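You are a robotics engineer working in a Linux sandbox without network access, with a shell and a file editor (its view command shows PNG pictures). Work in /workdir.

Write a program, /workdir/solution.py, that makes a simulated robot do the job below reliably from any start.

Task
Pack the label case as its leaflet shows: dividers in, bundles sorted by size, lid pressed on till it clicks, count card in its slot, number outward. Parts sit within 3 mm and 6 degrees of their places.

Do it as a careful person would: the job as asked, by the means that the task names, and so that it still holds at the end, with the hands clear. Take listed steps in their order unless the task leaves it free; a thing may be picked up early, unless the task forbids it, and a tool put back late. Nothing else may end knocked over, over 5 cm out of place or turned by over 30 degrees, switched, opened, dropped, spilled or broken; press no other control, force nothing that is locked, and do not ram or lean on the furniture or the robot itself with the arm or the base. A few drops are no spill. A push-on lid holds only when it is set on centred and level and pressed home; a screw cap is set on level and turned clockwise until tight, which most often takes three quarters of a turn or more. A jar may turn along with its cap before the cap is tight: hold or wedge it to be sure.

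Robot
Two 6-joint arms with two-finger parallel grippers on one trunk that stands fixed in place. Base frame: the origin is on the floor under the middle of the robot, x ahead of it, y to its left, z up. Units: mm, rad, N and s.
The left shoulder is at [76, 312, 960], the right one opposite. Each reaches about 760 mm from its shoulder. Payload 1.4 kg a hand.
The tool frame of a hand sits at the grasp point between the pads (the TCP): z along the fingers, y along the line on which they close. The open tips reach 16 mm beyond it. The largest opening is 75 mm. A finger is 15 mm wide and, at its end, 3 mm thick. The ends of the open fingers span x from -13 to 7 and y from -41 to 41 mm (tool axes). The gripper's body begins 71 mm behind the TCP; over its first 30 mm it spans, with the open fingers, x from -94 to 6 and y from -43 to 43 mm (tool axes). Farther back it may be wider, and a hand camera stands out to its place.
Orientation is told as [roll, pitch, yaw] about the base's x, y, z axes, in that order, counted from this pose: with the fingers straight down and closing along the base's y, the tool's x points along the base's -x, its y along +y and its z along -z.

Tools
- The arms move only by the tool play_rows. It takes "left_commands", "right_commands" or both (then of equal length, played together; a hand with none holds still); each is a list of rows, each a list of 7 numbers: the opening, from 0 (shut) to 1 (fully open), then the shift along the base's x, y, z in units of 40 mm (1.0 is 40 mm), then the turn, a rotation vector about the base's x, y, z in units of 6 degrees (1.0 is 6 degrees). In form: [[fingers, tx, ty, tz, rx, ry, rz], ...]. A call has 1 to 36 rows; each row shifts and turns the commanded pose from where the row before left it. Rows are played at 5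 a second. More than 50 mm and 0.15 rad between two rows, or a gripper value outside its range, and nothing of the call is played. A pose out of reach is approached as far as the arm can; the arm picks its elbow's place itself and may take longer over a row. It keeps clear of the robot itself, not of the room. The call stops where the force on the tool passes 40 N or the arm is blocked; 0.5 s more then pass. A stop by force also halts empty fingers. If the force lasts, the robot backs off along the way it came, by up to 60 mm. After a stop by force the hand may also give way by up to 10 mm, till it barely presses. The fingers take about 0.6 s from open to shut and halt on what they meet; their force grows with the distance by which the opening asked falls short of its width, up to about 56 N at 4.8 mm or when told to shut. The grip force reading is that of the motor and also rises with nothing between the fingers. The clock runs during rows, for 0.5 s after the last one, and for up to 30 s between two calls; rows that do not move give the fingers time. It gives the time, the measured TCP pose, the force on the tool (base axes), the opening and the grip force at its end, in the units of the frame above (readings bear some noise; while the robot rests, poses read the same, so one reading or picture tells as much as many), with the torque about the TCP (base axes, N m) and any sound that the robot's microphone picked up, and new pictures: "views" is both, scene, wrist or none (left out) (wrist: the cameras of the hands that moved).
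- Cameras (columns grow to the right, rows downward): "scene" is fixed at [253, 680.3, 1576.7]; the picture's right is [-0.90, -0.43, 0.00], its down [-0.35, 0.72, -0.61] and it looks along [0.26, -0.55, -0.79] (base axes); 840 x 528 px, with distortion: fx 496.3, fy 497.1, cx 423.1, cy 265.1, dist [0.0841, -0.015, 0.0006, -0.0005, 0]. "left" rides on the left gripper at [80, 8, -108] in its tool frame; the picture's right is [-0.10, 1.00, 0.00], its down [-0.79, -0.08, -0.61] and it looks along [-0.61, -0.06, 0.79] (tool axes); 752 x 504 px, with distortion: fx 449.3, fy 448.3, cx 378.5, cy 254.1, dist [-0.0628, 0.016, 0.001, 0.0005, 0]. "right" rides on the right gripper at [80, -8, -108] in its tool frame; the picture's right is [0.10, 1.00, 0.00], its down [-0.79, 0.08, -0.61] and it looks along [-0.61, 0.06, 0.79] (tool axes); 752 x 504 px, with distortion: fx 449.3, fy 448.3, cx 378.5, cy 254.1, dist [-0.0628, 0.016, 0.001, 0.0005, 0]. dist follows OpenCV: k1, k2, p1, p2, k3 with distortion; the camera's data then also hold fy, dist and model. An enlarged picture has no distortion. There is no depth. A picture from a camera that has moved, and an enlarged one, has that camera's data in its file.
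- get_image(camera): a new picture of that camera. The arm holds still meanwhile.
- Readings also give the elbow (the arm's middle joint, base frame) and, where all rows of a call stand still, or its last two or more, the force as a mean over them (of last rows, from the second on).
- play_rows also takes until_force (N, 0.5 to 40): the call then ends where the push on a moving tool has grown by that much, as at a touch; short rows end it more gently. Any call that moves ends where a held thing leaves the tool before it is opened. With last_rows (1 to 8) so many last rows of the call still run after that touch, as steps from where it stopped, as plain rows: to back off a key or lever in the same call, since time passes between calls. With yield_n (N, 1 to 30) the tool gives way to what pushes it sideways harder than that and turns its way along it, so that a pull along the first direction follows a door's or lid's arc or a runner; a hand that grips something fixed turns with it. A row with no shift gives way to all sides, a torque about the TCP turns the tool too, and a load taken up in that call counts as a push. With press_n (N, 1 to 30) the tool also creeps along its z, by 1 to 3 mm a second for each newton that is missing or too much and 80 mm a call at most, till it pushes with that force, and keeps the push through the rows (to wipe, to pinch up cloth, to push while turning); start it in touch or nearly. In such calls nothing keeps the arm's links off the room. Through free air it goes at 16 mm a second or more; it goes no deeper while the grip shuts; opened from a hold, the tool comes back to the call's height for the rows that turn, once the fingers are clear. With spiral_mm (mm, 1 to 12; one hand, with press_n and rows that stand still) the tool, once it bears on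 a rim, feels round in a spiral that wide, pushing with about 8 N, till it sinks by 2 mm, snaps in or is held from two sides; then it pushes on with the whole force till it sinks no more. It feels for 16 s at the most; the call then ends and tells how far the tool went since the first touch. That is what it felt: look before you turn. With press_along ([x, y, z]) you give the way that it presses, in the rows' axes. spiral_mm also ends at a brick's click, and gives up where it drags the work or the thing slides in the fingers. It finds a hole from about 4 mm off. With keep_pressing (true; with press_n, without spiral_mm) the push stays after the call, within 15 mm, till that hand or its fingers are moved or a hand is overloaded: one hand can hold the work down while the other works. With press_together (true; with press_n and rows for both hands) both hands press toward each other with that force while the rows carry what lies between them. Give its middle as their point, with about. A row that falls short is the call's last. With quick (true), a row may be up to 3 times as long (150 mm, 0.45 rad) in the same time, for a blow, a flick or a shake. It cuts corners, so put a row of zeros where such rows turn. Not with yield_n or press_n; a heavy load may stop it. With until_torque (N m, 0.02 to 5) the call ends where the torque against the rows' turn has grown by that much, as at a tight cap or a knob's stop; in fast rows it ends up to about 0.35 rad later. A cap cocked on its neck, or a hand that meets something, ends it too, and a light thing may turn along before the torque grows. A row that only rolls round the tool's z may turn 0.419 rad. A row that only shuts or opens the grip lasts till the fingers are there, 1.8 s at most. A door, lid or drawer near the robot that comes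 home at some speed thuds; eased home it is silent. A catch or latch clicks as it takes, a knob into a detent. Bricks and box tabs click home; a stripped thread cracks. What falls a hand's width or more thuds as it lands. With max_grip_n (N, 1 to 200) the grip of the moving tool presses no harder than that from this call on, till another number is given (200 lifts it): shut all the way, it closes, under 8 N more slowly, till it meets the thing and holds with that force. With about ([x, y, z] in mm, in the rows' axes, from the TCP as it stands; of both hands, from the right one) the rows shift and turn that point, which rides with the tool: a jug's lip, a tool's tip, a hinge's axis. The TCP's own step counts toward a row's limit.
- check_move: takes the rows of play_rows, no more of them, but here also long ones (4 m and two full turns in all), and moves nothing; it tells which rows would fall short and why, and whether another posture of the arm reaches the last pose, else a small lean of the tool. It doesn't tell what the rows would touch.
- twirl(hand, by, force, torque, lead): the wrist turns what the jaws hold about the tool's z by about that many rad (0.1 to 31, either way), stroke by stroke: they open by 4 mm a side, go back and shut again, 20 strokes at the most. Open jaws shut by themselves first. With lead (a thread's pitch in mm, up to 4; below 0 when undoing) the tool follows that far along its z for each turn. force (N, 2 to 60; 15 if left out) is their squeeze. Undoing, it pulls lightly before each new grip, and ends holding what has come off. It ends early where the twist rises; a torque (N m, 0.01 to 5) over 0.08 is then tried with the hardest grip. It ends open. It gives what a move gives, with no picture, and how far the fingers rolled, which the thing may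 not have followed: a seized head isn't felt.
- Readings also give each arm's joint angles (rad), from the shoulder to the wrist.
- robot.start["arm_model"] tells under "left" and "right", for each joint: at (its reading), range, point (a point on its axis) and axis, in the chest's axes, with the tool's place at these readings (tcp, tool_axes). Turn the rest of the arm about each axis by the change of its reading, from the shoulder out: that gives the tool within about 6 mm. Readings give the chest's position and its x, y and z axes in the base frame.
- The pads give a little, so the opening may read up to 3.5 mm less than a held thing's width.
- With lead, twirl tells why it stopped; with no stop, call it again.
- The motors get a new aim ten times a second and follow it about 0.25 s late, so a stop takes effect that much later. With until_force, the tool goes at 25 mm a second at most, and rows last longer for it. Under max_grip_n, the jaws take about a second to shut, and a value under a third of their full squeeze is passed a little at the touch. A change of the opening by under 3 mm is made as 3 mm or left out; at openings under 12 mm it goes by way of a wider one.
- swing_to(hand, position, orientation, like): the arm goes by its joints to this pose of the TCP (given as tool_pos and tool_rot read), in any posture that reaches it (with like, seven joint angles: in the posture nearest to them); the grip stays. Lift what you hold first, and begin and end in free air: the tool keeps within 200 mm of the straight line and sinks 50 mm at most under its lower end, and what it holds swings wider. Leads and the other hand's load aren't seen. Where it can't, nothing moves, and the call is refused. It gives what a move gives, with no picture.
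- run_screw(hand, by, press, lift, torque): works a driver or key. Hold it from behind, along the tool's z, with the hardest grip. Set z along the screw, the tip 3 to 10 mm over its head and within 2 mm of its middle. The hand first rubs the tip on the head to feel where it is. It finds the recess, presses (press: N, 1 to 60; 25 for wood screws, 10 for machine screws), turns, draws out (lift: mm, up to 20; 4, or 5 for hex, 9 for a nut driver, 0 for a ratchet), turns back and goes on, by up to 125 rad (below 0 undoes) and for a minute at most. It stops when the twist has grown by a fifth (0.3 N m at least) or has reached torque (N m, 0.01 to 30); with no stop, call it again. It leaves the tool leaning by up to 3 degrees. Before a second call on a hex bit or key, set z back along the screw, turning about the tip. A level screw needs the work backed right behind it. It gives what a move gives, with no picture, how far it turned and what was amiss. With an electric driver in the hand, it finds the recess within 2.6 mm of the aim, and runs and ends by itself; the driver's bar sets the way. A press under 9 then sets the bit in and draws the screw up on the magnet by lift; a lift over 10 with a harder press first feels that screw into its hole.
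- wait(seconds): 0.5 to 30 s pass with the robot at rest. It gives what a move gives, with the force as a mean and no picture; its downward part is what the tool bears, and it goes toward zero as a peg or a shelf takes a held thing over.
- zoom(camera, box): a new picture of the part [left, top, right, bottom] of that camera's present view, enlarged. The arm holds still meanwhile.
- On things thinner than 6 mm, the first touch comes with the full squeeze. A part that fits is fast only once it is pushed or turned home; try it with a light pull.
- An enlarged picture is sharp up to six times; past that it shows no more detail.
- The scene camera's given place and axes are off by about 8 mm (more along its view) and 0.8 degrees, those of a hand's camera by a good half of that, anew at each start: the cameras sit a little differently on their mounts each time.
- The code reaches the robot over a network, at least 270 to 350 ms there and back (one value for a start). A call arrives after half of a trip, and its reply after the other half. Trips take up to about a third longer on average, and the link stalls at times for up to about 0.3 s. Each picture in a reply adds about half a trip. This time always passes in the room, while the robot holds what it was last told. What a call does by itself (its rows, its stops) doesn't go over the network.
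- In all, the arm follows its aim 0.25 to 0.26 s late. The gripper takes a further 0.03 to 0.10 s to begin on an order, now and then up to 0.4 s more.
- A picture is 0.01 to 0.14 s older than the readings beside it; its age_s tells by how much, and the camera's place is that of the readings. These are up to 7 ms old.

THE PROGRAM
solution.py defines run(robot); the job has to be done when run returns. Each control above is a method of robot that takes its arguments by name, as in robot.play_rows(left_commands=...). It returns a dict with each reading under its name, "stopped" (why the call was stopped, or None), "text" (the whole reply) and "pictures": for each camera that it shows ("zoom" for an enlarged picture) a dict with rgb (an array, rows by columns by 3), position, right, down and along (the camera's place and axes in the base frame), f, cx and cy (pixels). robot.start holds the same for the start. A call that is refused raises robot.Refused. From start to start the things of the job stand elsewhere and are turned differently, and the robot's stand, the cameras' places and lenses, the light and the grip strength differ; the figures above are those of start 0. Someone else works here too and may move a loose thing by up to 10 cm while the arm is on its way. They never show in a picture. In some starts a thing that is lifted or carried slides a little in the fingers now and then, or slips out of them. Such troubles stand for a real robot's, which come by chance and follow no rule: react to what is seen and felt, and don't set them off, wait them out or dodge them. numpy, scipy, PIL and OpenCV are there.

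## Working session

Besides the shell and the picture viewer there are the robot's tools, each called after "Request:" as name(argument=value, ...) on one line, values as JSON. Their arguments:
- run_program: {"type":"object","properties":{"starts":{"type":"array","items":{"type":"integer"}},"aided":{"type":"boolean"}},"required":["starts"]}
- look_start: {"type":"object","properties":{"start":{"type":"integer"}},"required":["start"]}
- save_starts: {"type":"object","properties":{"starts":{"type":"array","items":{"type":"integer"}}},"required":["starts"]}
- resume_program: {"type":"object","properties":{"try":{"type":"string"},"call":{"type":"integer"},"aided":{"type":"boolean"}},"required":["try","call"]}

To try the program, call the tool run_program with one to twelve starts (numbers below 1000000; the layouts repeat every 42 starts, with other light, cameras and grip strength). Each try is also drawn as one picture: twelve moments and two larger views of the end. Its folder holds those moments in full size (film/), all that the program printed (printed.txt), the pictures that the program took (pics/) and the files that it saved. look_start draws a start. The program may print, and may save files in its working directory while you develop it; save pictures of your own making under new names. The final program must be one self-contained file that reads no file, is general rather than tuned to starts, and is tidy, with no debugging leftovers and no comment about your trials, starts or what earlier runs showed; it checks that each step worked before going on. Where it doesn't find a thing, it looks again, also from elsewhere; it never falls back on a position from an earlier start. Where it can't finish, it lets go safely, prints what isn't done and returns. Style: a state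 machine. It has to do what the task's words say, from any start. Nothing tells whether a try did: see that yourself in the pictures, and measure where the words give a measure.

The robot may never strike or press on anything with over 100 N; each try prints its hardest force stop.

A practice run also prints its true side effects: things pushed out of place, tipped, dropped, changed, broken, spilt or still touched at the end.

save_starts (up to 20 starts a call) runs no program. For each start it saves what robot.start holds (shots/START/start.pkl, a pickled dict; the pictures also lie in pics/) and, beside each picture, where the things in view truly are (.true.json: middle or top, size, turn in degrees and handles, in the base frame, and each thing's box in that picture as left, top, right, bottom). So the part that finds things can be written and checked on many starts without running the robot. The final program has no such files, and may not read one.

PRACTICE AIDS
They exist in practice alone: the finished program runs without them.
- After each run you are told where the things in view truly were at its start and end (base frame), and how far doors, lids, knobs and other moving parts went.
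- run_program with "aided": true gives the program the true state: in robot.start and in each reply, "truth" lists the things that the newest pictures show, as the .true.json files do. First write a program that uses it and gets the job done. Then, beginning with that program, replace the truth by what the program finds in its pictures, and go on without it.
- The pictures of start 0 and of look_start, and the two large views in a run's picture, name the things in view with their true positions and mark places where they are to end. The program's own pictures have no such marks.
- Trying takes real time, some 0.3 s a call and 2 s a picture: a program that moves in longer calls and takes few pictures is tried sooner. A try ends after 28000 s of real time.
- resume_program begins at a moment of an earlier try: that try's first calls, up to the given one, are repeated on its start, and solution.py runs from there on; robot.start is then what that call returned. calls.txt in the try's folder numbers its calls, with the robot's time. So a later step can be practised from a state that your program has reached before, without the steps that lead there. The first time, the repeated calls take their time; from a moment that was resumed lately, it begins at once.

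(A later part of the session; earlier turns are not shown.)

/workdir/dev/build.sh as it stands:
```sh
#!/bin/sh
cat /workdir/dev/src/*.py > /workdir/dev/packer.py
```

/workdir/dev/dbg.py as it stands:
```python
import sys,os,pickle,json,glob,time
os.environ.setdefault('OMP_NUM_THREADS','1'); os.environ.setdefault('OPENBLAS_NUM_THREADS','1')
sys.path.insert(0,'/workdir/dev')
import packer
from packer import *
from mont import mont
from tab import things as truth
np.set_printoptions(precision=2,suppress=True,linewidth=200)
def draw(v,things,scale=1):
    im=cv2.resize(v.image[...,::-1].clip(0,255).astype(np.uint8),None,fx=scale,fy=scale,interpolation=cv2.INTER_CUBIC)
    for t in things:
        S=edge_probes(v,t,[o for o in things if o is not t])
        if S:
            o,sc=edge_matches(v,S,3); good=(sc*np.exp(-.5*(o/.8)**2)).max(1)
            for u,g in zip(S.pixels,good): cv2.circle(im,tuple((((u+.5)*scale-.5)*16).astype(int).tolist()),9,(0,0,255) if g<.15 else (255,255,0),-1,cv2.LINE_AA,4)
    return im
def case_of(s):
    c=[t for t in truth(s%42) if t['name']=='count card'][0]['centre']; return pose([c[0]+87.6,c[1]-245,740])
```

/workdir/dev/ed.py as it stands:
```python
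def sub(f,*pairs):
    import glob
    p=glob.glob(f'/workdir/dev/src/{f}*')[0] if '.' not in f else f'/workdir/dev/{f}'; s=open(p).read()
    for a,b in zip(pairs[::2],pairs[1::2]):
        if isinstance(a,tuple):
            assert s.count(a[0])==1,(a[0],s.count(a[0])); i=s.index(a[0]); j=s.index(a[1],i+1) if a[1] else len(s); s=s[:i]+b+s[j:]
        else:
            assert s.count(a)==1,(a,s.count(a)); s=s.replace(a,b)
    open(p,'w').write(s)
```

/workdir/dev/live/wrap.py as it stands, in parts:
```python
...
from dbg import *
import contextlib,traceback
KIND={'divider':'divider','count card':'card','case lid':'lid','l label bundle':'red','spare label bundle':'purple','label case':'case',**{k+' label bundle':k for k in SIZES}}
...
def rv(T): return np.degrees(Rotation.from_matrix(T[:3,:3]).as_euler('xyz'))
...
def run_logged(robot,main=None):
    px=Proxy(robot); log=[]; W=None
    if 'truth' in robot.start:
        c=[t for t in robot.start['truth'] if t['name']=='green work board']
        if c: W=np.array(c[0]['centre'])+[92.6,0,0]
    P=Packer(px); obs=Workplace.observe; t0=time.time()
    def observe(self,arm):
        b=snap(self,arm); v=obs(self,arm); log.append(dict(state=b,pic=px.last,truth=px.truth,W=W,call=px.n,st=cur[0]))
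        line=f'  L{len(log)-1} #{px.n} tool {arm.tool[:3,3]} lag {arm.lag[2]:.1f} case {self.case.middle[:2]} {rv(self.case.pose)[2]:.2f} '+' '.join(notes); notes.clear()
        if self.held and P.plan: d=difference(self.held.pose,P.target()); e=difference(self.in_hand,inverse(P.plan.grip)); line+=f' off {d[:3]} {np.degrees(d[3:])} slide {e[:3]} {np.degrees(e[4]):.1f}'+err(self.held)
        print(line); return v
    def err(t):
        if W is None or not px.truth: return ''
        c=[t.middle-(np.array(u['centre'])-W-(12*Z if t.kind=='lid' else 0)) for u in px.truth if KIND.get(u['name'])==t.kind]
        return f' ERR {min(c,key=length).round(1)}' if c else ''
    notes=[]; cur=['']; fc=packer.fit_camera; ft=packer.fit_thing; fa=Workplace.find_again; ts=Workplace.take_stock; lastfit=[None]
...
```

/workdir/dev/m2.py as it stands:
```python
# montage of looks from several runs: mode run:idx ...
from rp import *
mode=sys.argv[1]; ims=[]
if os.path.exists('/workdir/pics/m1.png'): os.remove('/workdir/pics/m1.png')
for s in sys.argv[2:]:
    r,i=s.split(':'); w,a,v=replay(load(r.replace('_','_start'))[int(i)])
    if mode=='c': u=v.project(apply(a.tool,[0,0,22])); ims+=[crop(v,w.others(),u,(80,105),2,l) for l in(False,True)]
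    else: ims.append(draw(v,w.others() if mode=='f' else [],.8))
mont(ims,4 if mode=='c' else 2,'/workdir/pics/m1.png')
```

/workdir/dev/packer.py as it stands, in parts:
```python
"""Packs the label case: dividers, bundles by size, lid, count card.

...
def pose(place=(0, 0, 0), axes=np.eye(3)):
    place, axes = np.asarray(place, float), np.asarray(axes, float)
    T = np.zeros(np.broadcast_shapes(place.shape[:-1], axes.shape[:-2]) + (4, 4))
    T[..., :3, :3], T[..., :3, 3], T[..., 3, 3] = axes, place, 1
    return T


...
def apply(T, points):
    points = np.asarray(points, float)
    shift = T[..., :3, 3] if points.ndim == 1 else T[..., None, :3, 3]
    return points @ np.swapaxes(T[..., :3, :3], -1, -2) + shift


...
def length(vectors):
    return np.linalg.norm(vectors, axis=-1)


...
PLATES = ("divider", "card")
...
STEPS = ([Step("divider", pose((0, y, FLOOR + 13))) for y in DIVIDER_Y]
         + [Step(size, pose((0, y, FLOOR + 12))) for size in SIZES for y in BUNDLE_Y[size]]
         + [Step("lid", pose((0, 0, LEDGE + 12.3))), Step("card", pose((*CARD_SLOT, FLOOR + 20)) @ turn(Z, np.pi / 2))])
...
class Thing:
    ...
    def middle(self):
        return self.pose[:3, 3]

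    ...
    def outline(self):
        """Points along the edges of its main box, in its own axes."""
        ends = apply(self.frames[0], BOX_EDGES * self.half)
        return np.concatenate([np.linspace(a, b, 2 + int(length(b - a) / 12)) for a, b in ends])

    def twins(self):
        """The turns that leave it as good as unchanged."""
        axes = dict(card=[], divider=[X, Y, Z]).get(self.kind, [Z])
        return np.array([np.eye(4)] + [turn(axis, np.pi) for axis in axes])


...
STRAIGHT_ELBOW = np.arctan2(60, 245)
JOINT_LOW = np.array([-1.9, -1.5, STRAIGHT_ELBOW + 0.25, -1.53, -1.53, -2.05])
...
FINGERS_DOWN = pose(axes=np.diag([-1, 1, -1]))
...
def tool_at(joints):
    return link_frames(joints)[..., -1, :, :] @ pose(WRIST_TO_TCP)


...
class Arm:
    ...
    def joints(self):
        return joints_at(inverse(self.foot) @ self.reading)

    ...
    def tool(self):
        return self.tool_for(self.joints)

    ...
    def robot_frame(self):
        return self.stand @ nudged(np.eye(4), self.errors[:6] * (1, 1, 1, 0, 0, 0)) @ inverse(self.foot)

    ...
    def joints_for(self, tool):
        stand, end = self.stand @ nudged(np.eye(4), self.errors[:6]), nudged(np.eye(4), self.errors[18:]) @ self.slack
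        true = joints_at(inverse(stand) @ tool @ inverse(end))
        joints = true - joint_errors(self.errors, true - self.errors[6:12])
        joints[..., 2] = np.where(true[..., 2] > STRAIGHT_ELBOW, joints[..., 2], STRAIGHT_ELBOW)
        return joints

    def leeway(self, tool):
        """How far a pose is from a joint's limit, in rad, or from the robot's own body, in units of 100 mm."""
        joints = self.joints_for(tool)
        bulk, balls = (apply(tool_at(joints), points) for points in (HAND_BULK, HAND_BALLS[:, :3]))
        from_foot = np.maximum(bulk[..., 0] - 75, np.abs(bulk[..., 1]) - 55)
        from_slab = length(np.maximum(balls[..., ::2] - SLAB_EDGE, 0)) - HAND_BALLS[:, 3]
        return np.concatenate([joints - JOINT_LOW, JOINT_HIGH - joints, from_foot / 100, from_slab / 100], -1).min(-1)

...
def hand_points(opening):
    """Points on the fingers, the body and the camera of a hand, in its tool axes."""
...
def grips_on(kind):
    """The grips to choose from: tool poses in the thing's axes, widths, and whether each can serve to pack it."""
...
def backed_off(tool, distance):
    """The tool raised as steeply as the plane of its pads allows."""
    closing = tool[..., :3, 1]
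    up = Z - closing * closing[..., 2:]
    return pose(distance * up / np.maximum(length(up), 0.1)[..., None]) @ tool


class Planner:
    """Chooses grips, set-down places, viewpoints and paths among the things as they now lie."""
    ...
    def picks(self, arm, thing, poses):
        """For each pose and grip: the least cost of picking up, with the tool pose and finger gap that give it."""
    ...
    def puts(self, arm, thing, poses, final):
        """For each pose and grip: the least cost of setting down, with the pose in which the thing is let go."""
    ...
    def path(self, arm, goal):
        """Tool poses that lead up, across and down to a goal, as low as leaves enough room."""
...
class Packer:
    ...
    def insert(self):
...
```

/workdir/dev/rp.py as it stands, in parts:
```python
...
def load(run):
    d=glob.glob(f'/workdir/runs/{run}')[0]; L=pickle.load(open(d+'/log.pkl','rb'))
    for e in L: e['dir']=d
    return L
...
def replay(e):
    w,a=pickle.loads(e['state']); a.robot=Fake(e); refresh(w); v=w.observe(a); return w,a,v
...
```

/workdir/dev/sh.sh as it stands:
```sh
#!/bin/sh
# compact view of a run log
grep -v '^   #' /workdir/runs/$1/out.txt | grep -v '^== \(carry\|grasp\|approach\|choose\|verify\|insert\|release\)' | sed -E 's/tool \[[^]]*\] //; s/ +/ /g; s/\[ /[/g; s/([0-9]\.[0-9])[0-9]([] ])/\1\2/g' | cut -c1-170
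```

View /workdir/pics/m1.png

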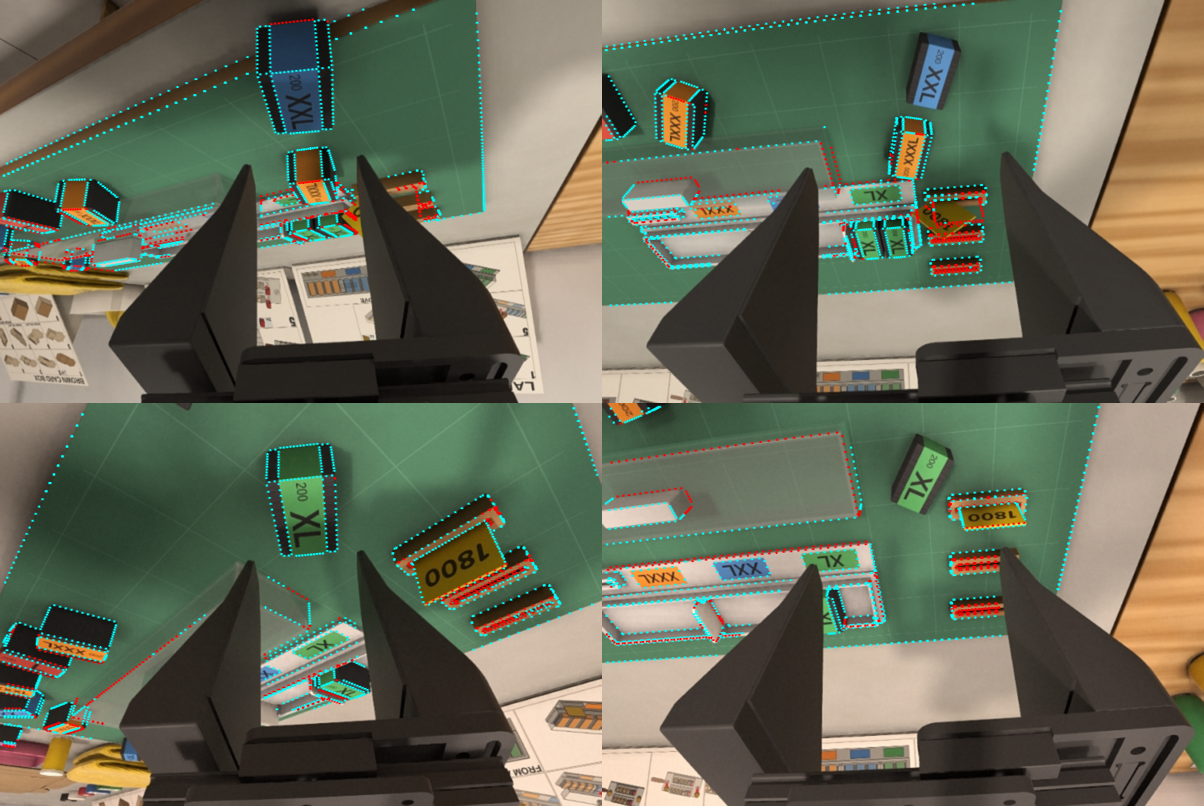

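```bash
cd /workdir; cat > dev/seg.sh <<'E'
#!/bin/sh
# part of a run log between two looks
sed -n "/^  L$2 /,/^  L$3 /p" /workdir/runs/$1/out.txt | sed -E 's/ +/ /g; s/\[ /[/g; s/ \]/]/g; s/([0-9]\.[0-9])[0-9]([] ])/\1\2/g; s/ real .*//; s/ t[0-9.]+ / /' | cut -c1-${4:-190}
E
sh dev/seg.sh 019_start44 10 12;  python3 - <<'E'
import sys; sys.path.insert(0,'dev')
from rp import *
L=load('019_start44')
for i in (10,11,12): print([((np.array(u['centre'])-L[i]['W']).round().tolist(),u['tilt']) for u in L[i]['truth'] if u['name']=='count card'])
w,a,v=replay(L[11]); print([(t.kind,t.middle.round().tolist()) for t in w.things if t.kind in PLATES], rv(a.tool@FINGERS_DOWN))
E
python3 dev/m2.py f 019_44:10 019_44:11
```

```text
 L10 #46 tool [-143.2 88.8 139.0] lag -0.1 case [-49.5 57.8] 0.6 b0.89/222 c0.93/768
== choose #46
== read_print #46
PLAN step 0 divider at [-33. 245. 13.] left w 2.4 gap 7.0 relay cost 9.9 grip [0. -30. 180.] skew 6 target [-50. 134. 17.] [0. 0. -179.]
== approach #46
 #47 l n18 g16 d [104.4 157.8 -75.3] w 16.3 0.0 F [-7.3, 1.6, 1.0] 
 L11 #48 tool [-40.8 254.8 65.3] lag 1.7 case [-49.5 57.9] 0.5 b0.64/513 c0.90/185
 again divider True 0.56/81 at [-32.4 244.6 13.] [0. 0. 89.] moved [0.1 -0. 0.] [0. 0. -0.7] ERR [0.1 -0.4 0.]
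== grasp #48
 #49 l n2 g16 d [3.8 -3.3 -8.2] w 16.3 0.2 F [0.5, 0.7, 0.8] 
 #50 l n4 g16 d [2.3 -0.5 -22.0] w 16.3 0.1 F [-3.7, 0.3, 0.9] {'until_force': 15} 
 #51 l n2 g0 d [0. 0. 0.] w 1.9 58.4 F [5.3, -0.7, 2.5] {'max_grip_n': 200} 
 #52 l n3 g0 d [1.3 -0.0 17.7] w 1.9 58.4 F [-1.9, -0.2, 0.4] 
== carry #52
 #53 l n22 g0 d [-26.5 -109.8 10.8] w 1.9 58.4 F [-4.7, 3.9, 0.1] 
 L12 #54 tool [-58.7 135.6 65.1] lag 0.3 case [-49.4 57.9] 0.5 b0.57/315 c0.98/520 h0.34/61 h0.53/58 off [-3.1 1.3 28.2] [-0.4 -0.0 -0.2] slide [-0.2 0.3 -0.3] 0.0 ERR [-1.9 -0.2 -1.8]
[([-88.0, 245.0, 20.0], 0)]
[([-88.0, 245.0, 20.0], 0)]
[([-88.0, 231.0, 30.0], 52)]
[('card', [-87.0, 245.0, 20.0]), ('divider', [-33.0, 245.0, 13.0]), ('divider', [22.0, 245.0, 13.0])] [  6.89 -29.46 -93.23]
```

View /workdir/pics/m1.png

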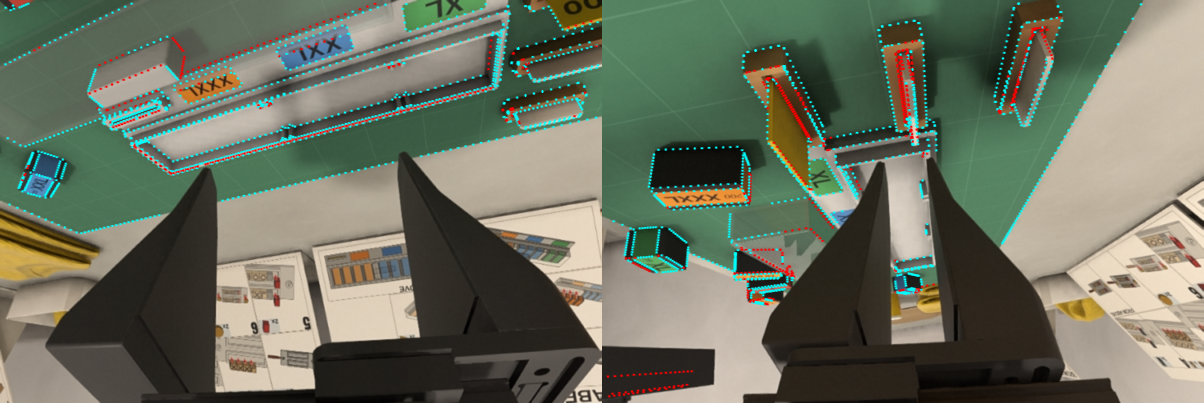

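```bash
cd /workdir; grep -n '^ *5[34]\b' runs/019_start44/calls.txt | cut -c1-300; python3 - <<'E'
import sys; sys.path.insert(0,'dev')
from rp import *
L=load('019_start44'); w,a,v=replay(L[11]); t0=a.tool
w2,a2,v=replay(L[12]); goal=a2.tool; start=backed_off(t0,-12)
a2.reading=a2.foot@tool_at(a2.joints_for(start)); P=Planner(w2,[a2],[w2.held]); path=np.array(P.path(a2,goal))
pts=np.r_[hand_points(2),apply(w2.in_hand,w2.held.outline())]
for T in path[::2]:
    p=apply(T,pts); d=length(np.maximum(np.abs(p-(-87.6,245,20))-(1,22,20),0)); print(T[:3,3].round(),a2.joints_for(T),d.min().round(),pts[d.argmin()].round())
E
```

```text
53:53 117.8 s play_rows
54:54 118.1 s get_image
[-40. 255.  70.] [-0.18  1.22  0.6   1.17  0.52  1.37] 47.0 [ 6. -4. 16.]
[-44. 247.  71.] [-0.22  1.21  0.61  1.14  0.44  1.15] 40.0 [32. -1. 20.]
[-48. 237.  71.] [-0.26  1.2   0.62  1.1   0.35  0.94] 31.0 [32. -1. 20.]
[-52. 225.  71.] [-0.29  1.19  0.64  1.06  0.26  0.73] 23.0 [32. -1. 20.]
[-56. 212.  71.] [-0.33  1.18  0.66  1.02  0.18  0.51] 16.0 [32. -1. 20.]
[-58. 197.  82.] [-0.37  1.17  0.64  1.02  0.09  0.3 ] 20.0 [32.  2. 20.]
[-60. 181.  66.] [-0.4   1.17  0.72  0.91  0.01  0.09] 31.0 [32.  2. 20.]
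[-60. 163.  65.] [-0.44  1.16  0.75  0.86 -0.08 -0.13] 52.0 [32.  2. 20.]
[-60. 145.  65.] [-0.48  1.15  0.77  0.81 -0.16 -0.34] 75.0 [32.  2. 20.]
[-59. 136.  65.] [-0.5   1.15  0.78  0.79 -0.21 -0.45] 86.0 [  6.  14. -24.]
```

```bash
cd /workdir; python3 - <<'E'
import sys; sys.path.insert(0,'dev')
from rp import *
L=load('019_start44'); w,a,v=replay(L[11]); t0=a.tool
w2,a2=pickle.loads(L[12]['state']); goal=a2.tool; start=pose((7.4,-3.8,-12.5))@t0
a2.reading=a2.foot@tool_at(a2.joints_for(start)); P=Planner(w2,[a2],[w2.held]); path=np.array(P.path(a2,goal)); print(len(path))
pts=np.r_[hand_points(2),apply(w2.in_hand,w2.held.outline())]
for T in path[:16]:
    p=apply(T,pts); d=length(np.maximum(np.abs(p-(-87.6,245,20))-(1,22,20),0)); print(T[:3,3].round(),d.min().round(),pts[d.argmin()].round(),end=' | ')
E
```

```text
19
[-100.  264.   81.] 17.0 [-8.  1. 43.] | [-44. 247.  90.] 46.0 [32. -1. 20.] | [-53. 243.  86.] 34.0 [32. -1. 20.] | [-62. 238.  86.] 24.0 [32. -1. 20.] | [-70. 233.  86.] 18.0 [32. -1. 20.] | [-78. 227.  86.] 15.0 [22. -1. 25.] | [-84. 221.  86.] 13.0 [12. -1. 31.] | [-88. 215.  86.] 14.0 [12.  1. 31.] | [-92. 208.  86.] 18.0 [22.  1. 25.] | [-93. 201.  84.] 21.0 [22.  1. 25.] | [-94. 193.  67.] 24.0 [22.  1. 25.] | [-92. 185.  66.] 31.0 [32.  1. 20.] | [-89. 177.  66.] 38.0 [32.  1. 20.] | [-85. 169.  66.] 46.0 [32.  1. 20.] | [-80. 160.  65.] 55.0 [32.  1. 20.] | [-74. 152.  65.] 65.0 [32.  1. 20.] | 
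```

```bash
cd /workdir/dev; cat > /tmp/e.py <<'E'
from ed import sub
sub('40','''        joints[..., 2] = np.where(true[..., 2] > STRAIGHT_ELBOW, joints[..., 2], STRAIGHT_ELBOW)
        return joints
''','''        return joints + np.maximum(JOINT_LOW[2] + 0.01 - joints[..., 2:3], 0) * (0, -0.5, 1, -0.5, 0, 0)
''','''    def joints_for(self, tool):
''','''    def joints_for(self, tool):
        """The joint readings that give a true pose; one that is too far is drawn in, so that the elbow stays bent."""
''')
sub('60','points), 2)','points), 5)','(lifts, 5)','(lifts, 11)')
E
python3 -c "exec(open('/tmp/e.py').read())"; cd ..; sh dev/build.sh; sh dev/sh.sh 019_start47 | sed -n '/^L6\|^ L6/,/L11/p' | cut -c1-150; python3 - <<'E'
import sys; sys.path.insert(0,'dev')
from rp import *
for d in sorted(glob.glob('runs/01[79]_*')):
    L=load(os.path.basename(d)); o=[]
    for side in('left','right'):
        e=[e for e in L if e['pic'][0]==side][-1]; w,a=pickle.loads(e['state']); W=e['W']
        T=pose(np.c_[np.arange(450,560),np.full(110,312*a.outward),np.full(110,780)]-W)@FINGERS_DOWN; o.append(450+int((a.leeway(T)>.06).sum()))
    print(d[-2:],o,end='; ')
L=load('019_start47'); w,a,v=replay([e for e in L if e['pic'][0]=='left'][-1]); print([(t.kind,t.middle.round().tolist()) for t in w.things if t.kind in PLATES+('lid',)], w.case.middle)
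for t in w.things:
    if t.kind=='divider':
        P=Planner(w,[a],[t]); c,ch,ways=P.picks(a,t,t.pose[None]); g=grips_on('divider')[0]; print([(i,ways[ch[0,i]][0]) for i in np.flatnonzero(np.isfinite(c[0])).tolist()][::3])
        for s in STEPS[:2]: print(np.flatnonzero(np.isfinite(P.puts(a,t,w.case.pose@s.goal@t.twins(),True)[0].min(0))))
E
```

```text
 L6 #16 lag 0.3 case [-2.1 0.4] 0.5 b0.88/381 c0.80/412
 new xxxl [-235.5 161.9 11.9] [0. 0. 5.] True 
 L7 #18 lag 1.1 case [0.2 -0.0] 0.0 b0.90/92 c0.95/612
 again lid True 0.82/336 at [-124.5 -0.0 12.3] [-0. -0. -0.] moved [2.1 0.2 0.1] [-0. -0.1 -0. ] 
== slide #22 real 75 cpu 14
 L8 #31 lag 0.9 case [-1.0 -0.2] 0.0 b0.68/219 c0.82/501
 L9 #33 lag 2.5 case [-0.1 0.2] 0.1 b0.88/211 c0.99/478
== slide #37 real 102 cpu 15
 L10 #43 lag -0.8 case [-51.4 17.3] 1.0 b0.71/238 c0.90/796
== search #43 real 116 cpu 16
 L11 #45 lag 0.8 case [-51.3 16.9] 1.0 b0.79/400 c0.86/470
49 [552, 553]; 53 [552, 539]; 57 [542, 548]; 60 [547, 558]; 62 [540, 550]; 64 [544, 535]; 65 [537, 545]; 66 [533, 533]; 68 [558, 526]; 69 [549, 537]; 71 [546, 541]; 83 [549, 533]; 42 [552, 559]; 44 [529, 549]; Traceback (most recent call last):
  File "<stdin>", line 7, in <module>
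TypeError: unsupported operand type(s) for -: 'int' and 'NoneType'
```

```bash
cd /workdir/dev; python3 - <<'E'
from ed import sub
sub('wrap.py',"        if c: W=np.array(c[0]['centre'])+[92.6,0,0]\n","        if c: W=np.array(c[0]['centre'])+[92.6,0,0]\n        c=[t for t in robot.start['truth'] if t['name']=='count card']\n        if c: W=np.array(c[0]['centre'])+[87.6,-245,-20]\n","import contextlib,traceback","import contextlib,traceback,warnings\nwarnings.filterwarnings('ignore','Gimbal')")
E
cd ..; python3 - <<'E'
import sys; sys.path.insert(0,'dev')
from rp import *
L=load('019_start47'); w,a,v=replay([e for e in L if e['pic'][0]=='left'][-1]); print([(t.kind,t.middle.round().tolist()) for t in w.things if t.kind in PLATES+('lid',)], w.case.middle, a.robot_frame[:3,3],a.errors[6:12])
for t in w.things:
    if t.kind=='divider':
        P=Planner(w,[a],[t]); c,ch,ways=P.picks(a,t,t.pose[None]); g=grips_on('divider')[0]; print([(i,ways[ch[0,i]][0]) for i in np.flatnonzero(np.isfinite(c[0])).tolist()])
        for s in STEPS[:2]: print(np.flatnonzero(np.isfinite(P.puts(a,t,w.case.pose@s.goal@t.twins(),True)[0].min(0))))
for d in sorted(glob.glob('runs/01[79]_*')):
    L=load(os.path.basename(d)); o=[]
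    for side in('left','right'):
        e=[e for e in L if e['pic'][0]==side][-1]; w,a=pickle.loads(e['state']); o.append((a.robot_frame[:3,3]+case_of(int(d[-2:]))[:3,3]).round().astype(int).tolist())
    print(d[-2:],o,end='; ')
E
```

```text
[('lid', [-164.0, -30.0, 12.0]), ('card', [-88.0, 245.0, 20.0]), ('divider', [-33.0, 245.0, 13.0]), ('divider', [22.0, 245.0, 13.0])] [-51.51  17.3    0.  ] [-698.37 -103.8  -742.22] [ 0.   -0.01 -0.01 -0.05 -0.01  0.06]
[(102, 0), (103, 0), (104, 0), (105, 0), (106, 0), (107, 0), (108, 0), (109, 0), (110, 0)]
[ 0  1  2  3  4  5  6  7  8 34 35 36 37 38 39 40 41 42]
[ 0  1  2  3  4  5  6  7  8  9 34 35 36 37 38 39 40 41 42 43]
[(102, 0), (103, 0), (104, 0), (105, 0), (106, 0)]
[ 0  1  2  3  4  5  6  7  8 34 35 36 37 38 39 40 41 42]
[ 0  1  2  3  4  5  6  7  8  9 34 35 36 37 38 39 40 41 42 43]
49 [[8, 5, -4], [12, 1, -4]]; 53 [[8, -4, -6], [-4, -2, 0]]; 57 [[0, -1, -2], [5, -3, 1]]; 60 [[8, -2, -1], [13, -4, -2]]; 62 [[-3, 0, -2], [8, 2, -2]]; 64 [[-9, -1, 0], [3, 2, -1]]; 65 [[-3, -2, -3], [2, -1, -2]]; 66 [[-15, 0, -1], [-5, 6, -5]]; 68 [[12, 0, -8], [-16, 1, 2]]; 69 [[7, 1, -4], [-6, -3, 2]]; 71 [[5, -1, 0], [-2, 5, -3]]; 83 [[8, -2, -4], [-11, 1, 1]]; 42 [[8, -3, -5], [18, -6, -4]]; 44 [[-19, 0, -1], [8, -4, -2]]; 47 [[-21, -4, -2], [-4, 2, -2]]; 67 [[11, 2, -3], [-4, 1, -1]]; 76 [[-3, -1, -2], [-9, -1, 6]]; 95 [[9, -3, -3], [0, 0, 0]]; 
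```

```bash
cd /workdir; sh dev/seg.sh 019_start76 135 139 170 | cut -c1-200; grep -E '^  L(14[0-9]|15[0-3]|169|17[01]) ' runs/019_start76/out.txt | sed -E 's/ +/ /g; s/\[ /[/g; s/ \]/]/g; s/([0-9]\.[0-9])[0-9]([] ])/\1\2/g; s/tool.*lag/lag/; s/ b[0-9].* h/ h/'; echo; sh dev/seg.sh 019_start42 17 22 200; grep 'PLAN step 1 ' runs/019_start42/out.txt | head -1
```

```text
 L135 #410 tool [-87.0 251.8 72.9] lag 0.4 case [0.2 -1.3] -0.0 b0.74/611 c0.00/0
 again card True 0.78/37 at [-87.5 245.0 20.] [0. -0. 90.] moved [-0.0 0. 0.] [0. 0. 0.4] 
== grasp #410
 #411 l n2 g16 d [-0.3 -1.4 -7.5] w 16.1 0.1 F [-3.9, 0.0, 0.6] 
 #412 l n4 g16 d [0.0 0.1 -22.3] w 16.1 0.1 F [-1.5, 0.0, 0.8] {'until_force': 15} 
 #413 l n2 g0 d [0. 0. 0.] w 0.9 56.6 F [1.4, 1.3, 2.2] {'max_grip_n': 200} 
 #414 l n4 g0 d [-0.6 -0.2 18.0] w 0.9 56.3 F [0.4, -0.2, -0.3] 
== carry #414
 #415 l n16 g0 d [35.9 -362.9 19.4] w 0.9 55.2 F [-5.8, 2.3, -0.1] 
 L136 #416 tool [-53.2 -113.0 80.4] lag 0.3 case [0.6 -2.0] -0.0 b1.00/64 c0.53/217 h0.57/21 h0.62/21 off [-0.2 0.1 33.3] [0.0 -0.3 -0.2] slide [0.1 0.1 0.3] 0.1
== insert #416
 #417 l n5 g0 d [0.9 0.3 -18.] w 0.9 56.2 F [4.8, -3.4, -0.4] 
 L137 #418 tool [-54.2 -113.4 59.2] lag -1.6 case [0.6 -2.0] -0.0 b1.00/60 c0.49/169 h0.76/21 h0.81/21 off [-1.4 -0.2 12.0] [-0.0 0.1 -0.0] slide [0.1 0.0 0.2] 0.1
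== retry #418
 #419 l n3 g0 d [-0.6 -0.3 13.3] w 0.9 55.8 F [-4.4, 1.6, 0.8] 
 #420 l n19 g0 d [-25.5 134.0 51.7] w 0.9 56.0 F [1.2, -0.3, 0.0] 
 L138 #421 tool [-79.8 19.1 129.6] lag 0.2 case [0.6 -0.5] 0.0 b0.98/85 c0.74/792 h1.00/21 h1.00/16 off [-16.5 132.7 85.4] [33.3 -37.3 -97.7] slide [0.1 0.0 0.2] 0.1
== carry #421
 #422 l n19 g0 d [25.8 -131.6 -47.1] w 0.9 56.1 F [0.9, -0.8, -0.4] 
 L139 #423 tool [-52.4 -111.2 78.7] lag -0.5 case [0.6 -0.5] 0.0 b1.00/64 c0.36/182 h0.43/21 h0.74/19 off [0.6 0.6 31.6] [0.0 -0.2 0.1] slide [0.1 -0.0 0.2] 0.1
 L140 #426 lag -0.5 case [0.5 -0.3] -0.0 h1.00/16 off [-14.3 135.4 84.2] [33.5 -37.0 -97.7] slide [0.1 0.0 0.2] 0.1
 L141 #428 lag 0.3 case [0.5 -0.3] -0.0 h0.74/19 off [1.1 0.6 32.7] [0.0 -0.8 -0.0] slide [0.4 -0.0 0.4] 0.2
 L142 #431 lag -0.5 case [0.5 -0.4] -0.0 h1.00/16 off [-14.0 134.8 84.3] [33.2 -37.2 -98.] slide [0.3 0. 0.4] 0.2
 L143 #433 lag -1.7 case [0.5 -0.4] -0.0 h0.47/19 off [-0.1 1.8 30.7] [0.1 -0.0 0.0] slide [0.3 0.0 0.4] 0.2
 L144 #436 lag -1.3 case [0.6 -0.5] -0.0 h0.93/15 off [-15.2 135.5 82.8] [33.5 -37.0 -97.8] slide [0.3 -0. 0.4] 0.2
 L145 #438 lag -0.1 case [0.5 -1.7] -0.0 h1.00/22 off [-2.1 2.7 32.0] [0.4 -0.0 -0.1] slide [0.3 -0.0 0.4] 0.2
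 L146 #440 lag 1.0 case [0.9 -2.8] -0.1 h0.79/19 off [0.3 0.7 16.2] [-0.0 -0.2 0.0] slide [0.3 0.0 0.4] 0.2
 L147 #442 lag 0.3 case [0.9 -2.8] -0.1 h0.95/19 off [0.2 0.1 14.9] [-0.1 -0.2 -0.0] slide [0.3 0.0 0.4] 0.2
 L148 #445 lag -1.4 case [0.5 -1.4] 0.0 h1.00/15 off [-14.8 135.9 83.0] [33.4 -37.0 -97.6] slide [0.3 -0. 0.4] 0.2
 L149 #447 lag -0.1 case [0.5 -1.4] 0.0 h0.61/18 off [1.8 0.7 32.3] [0.0 -0.3 0.0] slide [0.4 -0.0 0.4] 0.2
 L150 #450 lag -0.5 case [0.6 -0.5] -0.0 h1.00/15 off [-16.2 134.3 84.1] [33.1 -37.2 -97.9] slide [0.3 -0. 0.4] 0.2
 L151 #452 lag 1.8 case [0.6 -0.5] -0.0 h0.61/18 off [0.0 1.6 33.8] [-0.0 -0.2 0.0] slide [0.3 -0.1 0.4] 0.2
 L152 #455 lag -0.5 case [0.5 -0.7] -0.0 h1.00/15 off [-15.1 134.8 84.3] [32.8 -37.3 -98.1] slide [0.3 -0. 0.4] 0.2
 L153 #457 lag -0.1 case [0.5 -0.7] -0.0 h0.81/21 off [-0.8 0.9 31.7] [0.1 0.0 -0.2] slide [0.3 0.0 0.4] 0.3
 L169 #507 lag 1.2 case [0.9 0.2] -0.2 h1.00/16 off [-2.1 1.5 34.7] [0.0 -0.2 0.2] slide [-0.3 0.1 0.2] 0.0
 L170 #509 lag 1.0 case [1.5 0.6] -0.4 h0.75/20 off [0.1 0.9 16.3] [0.1 -0.0 0.5] slide [-0.4 0.1 0.2] 0.0
 L171 #516 lag 1.2 case [2.7 -0.0] -0.7 h0.82/17 off [-0.1 1.3 0.1] [0.0 0.3 0.4] slide [-0.4 0.1 0.1] 0.0

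 L17 #74 tool [16.8 246.0 64.2] lag 0.2 case [-54.0 45.7] 0.7 b0.91/202 c0.92/73
 again divider True 1.00/42 at [22.3 244.9 13.0] [0. 0. 90.] moved [0.1 -0.4 0.0] [0. 0. 0.6] ERR [-0.1 -0.1 0.]
== grasp #74
 #75 l n2 g60 d [0.3 -1.1 -8.7] w 59.8 0.0 F [-3.1, 0.2, -0.2] 
 #76 l n4 g60 d [-0.2 -0.2 -22.2] w 59.8 0.0 F [1.0, -1.4, 0.5] {'until_force': 15} 
 #77 l n1 g60 d [-0.0 0.0 -0.4] w 59.8 0.0 F [-0.2, 0.7, 0.6] {'until_force': 15} 
 #78 l n1 g60 d [0.0 0.0 -0.4] w 59.8 0.0 F [-3.7, 1.0, -0.2] {'until_force': 15} 
 #79 l n2 g0 d [0. 0. 0.] w 45.6 9.0 F [3.7, 0.7, 0.2] {'max_grip_n': 12} 
 #80 l n3 g0 d [-0. -0.2 17.5] w 45.6 8.6 F [3.4, -1.0, -1.3] 
== carry #80
 #81 l n15 g0 d [-71.4 -122.0 17.6] w 45.6 9.3 F [3.5, -0.3, -0.3] 
 L18 #82 tool [-54.2 128.0 67.3] lag -0.6 case [-53.5 43.9] 0.5 b0.91/65 c0.82/531 h0.50/56 h0.57/56 off [0. 1.6 30.1] [0.4 0.1 0.6] slide [-0.1 -0.0 -0.3] -0.1 ERR [0.4 -2.4 0.1]
== set_down #82
 #83 l n4 g0 d [-0.1 -0.8 -14.7] w 45.6 9.2 F [0.4, 0.5, 0.9] 
 L19 #84 tool [-53.4 126.4 56.0] lag 1.6 case [-53.3 44.2] 0.6 b0.95/58 c0.82/568 h0.59/56 h0.57/56 off [0.8 -0.0 18.7] [0.0 0.0 0.1] slide [-0.1 0.0 -0.2] -0.2 ERR [1.3 -2.1 -0.2]
 #85 l n1 g0 d [-0.1 0.6 -1.1] w 45.6 9.1 F [3.7, -0.5, -0.5] 
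 L20 #86 tool [-53.9 127.0 53.7] lag 0.6 case [-53.3 44.5] 0.6 b0.93/57 c0.83/572 h0.66/56 h0.69/55 off [0.3 0.5 16.4] [0.0 0.1 0.1] slide [-0.1 -0.0 -0.2] -0.2 ERR [0.7 -1.6 0.5]
 #87 l n1 g0 d [0.3 -0.0 -3.] w 45.6 8.8 F [0.5, -0.1, 1.5] 
 #88 l n1 g0 d [-0. -0.0 -3.0] w 45.6 8.9 F [0.2, 0.1, 1.5] 
 #89 l n1 g0 d [-0. -0.0 -3.0] w 45.6 9.0 F [3.5, -0.7, 0.3] 
 #90 l n1 g0 d [-0.0 -0.0 -3.0] w 45.6 9.1 F [0.2, 0.3, 0.3] 
 #91 l n1 g0 d [-0. -0.0 -2.0] w 45.6 8.4 F [2.3, -1.3, 1.3] 
 L21 #92 tool [-54.5 126.6 38.5] lag -0.6 case [-53.5 44.7] 0.6 b1.00/42 c0.83/638 h0.05/44 h0.50/56 off [-0.3 0.0 1.5] [-0.0 -0.1 -0.0] slide [-0.2 -0.0 -0.4] -0.1 ERR [1. -1.1 0.5]
== release #92
 #93 l n2 g51 d [0. 0. 0.] w 51.7 0.2 F [0.1, 0.1, -0.2] 
 #94 l n3 g51 d [-0.6 -0.8 14.4] w 51.7 0.0 F [-3.9, 0.6, -1.3] 
 #95 l n2 g51 d [-1.1 -0.1 33.3] w 51.7 0.2 F [3.4, -1.3, -0.2] 
== verify #95
 #96 l n6 g75 d [-6.4 20.7 -0.3] w 74.5 0.1 F [4.3, -1.1, -0.1] 
 L22 #97 tool [-62.9 146.1 84.8] lag -0.6 case [-54.0 44.0] 0.6 b0.96/85 c0.84/471
PLAN step 1 divider at [ 22. 245.  13.] left w 46.2 gap 7.0 relay cost 5.92 grip [  0. -27. -90.] skew 0 target [-54. 122.  17.] [0. 0. 1.]
```

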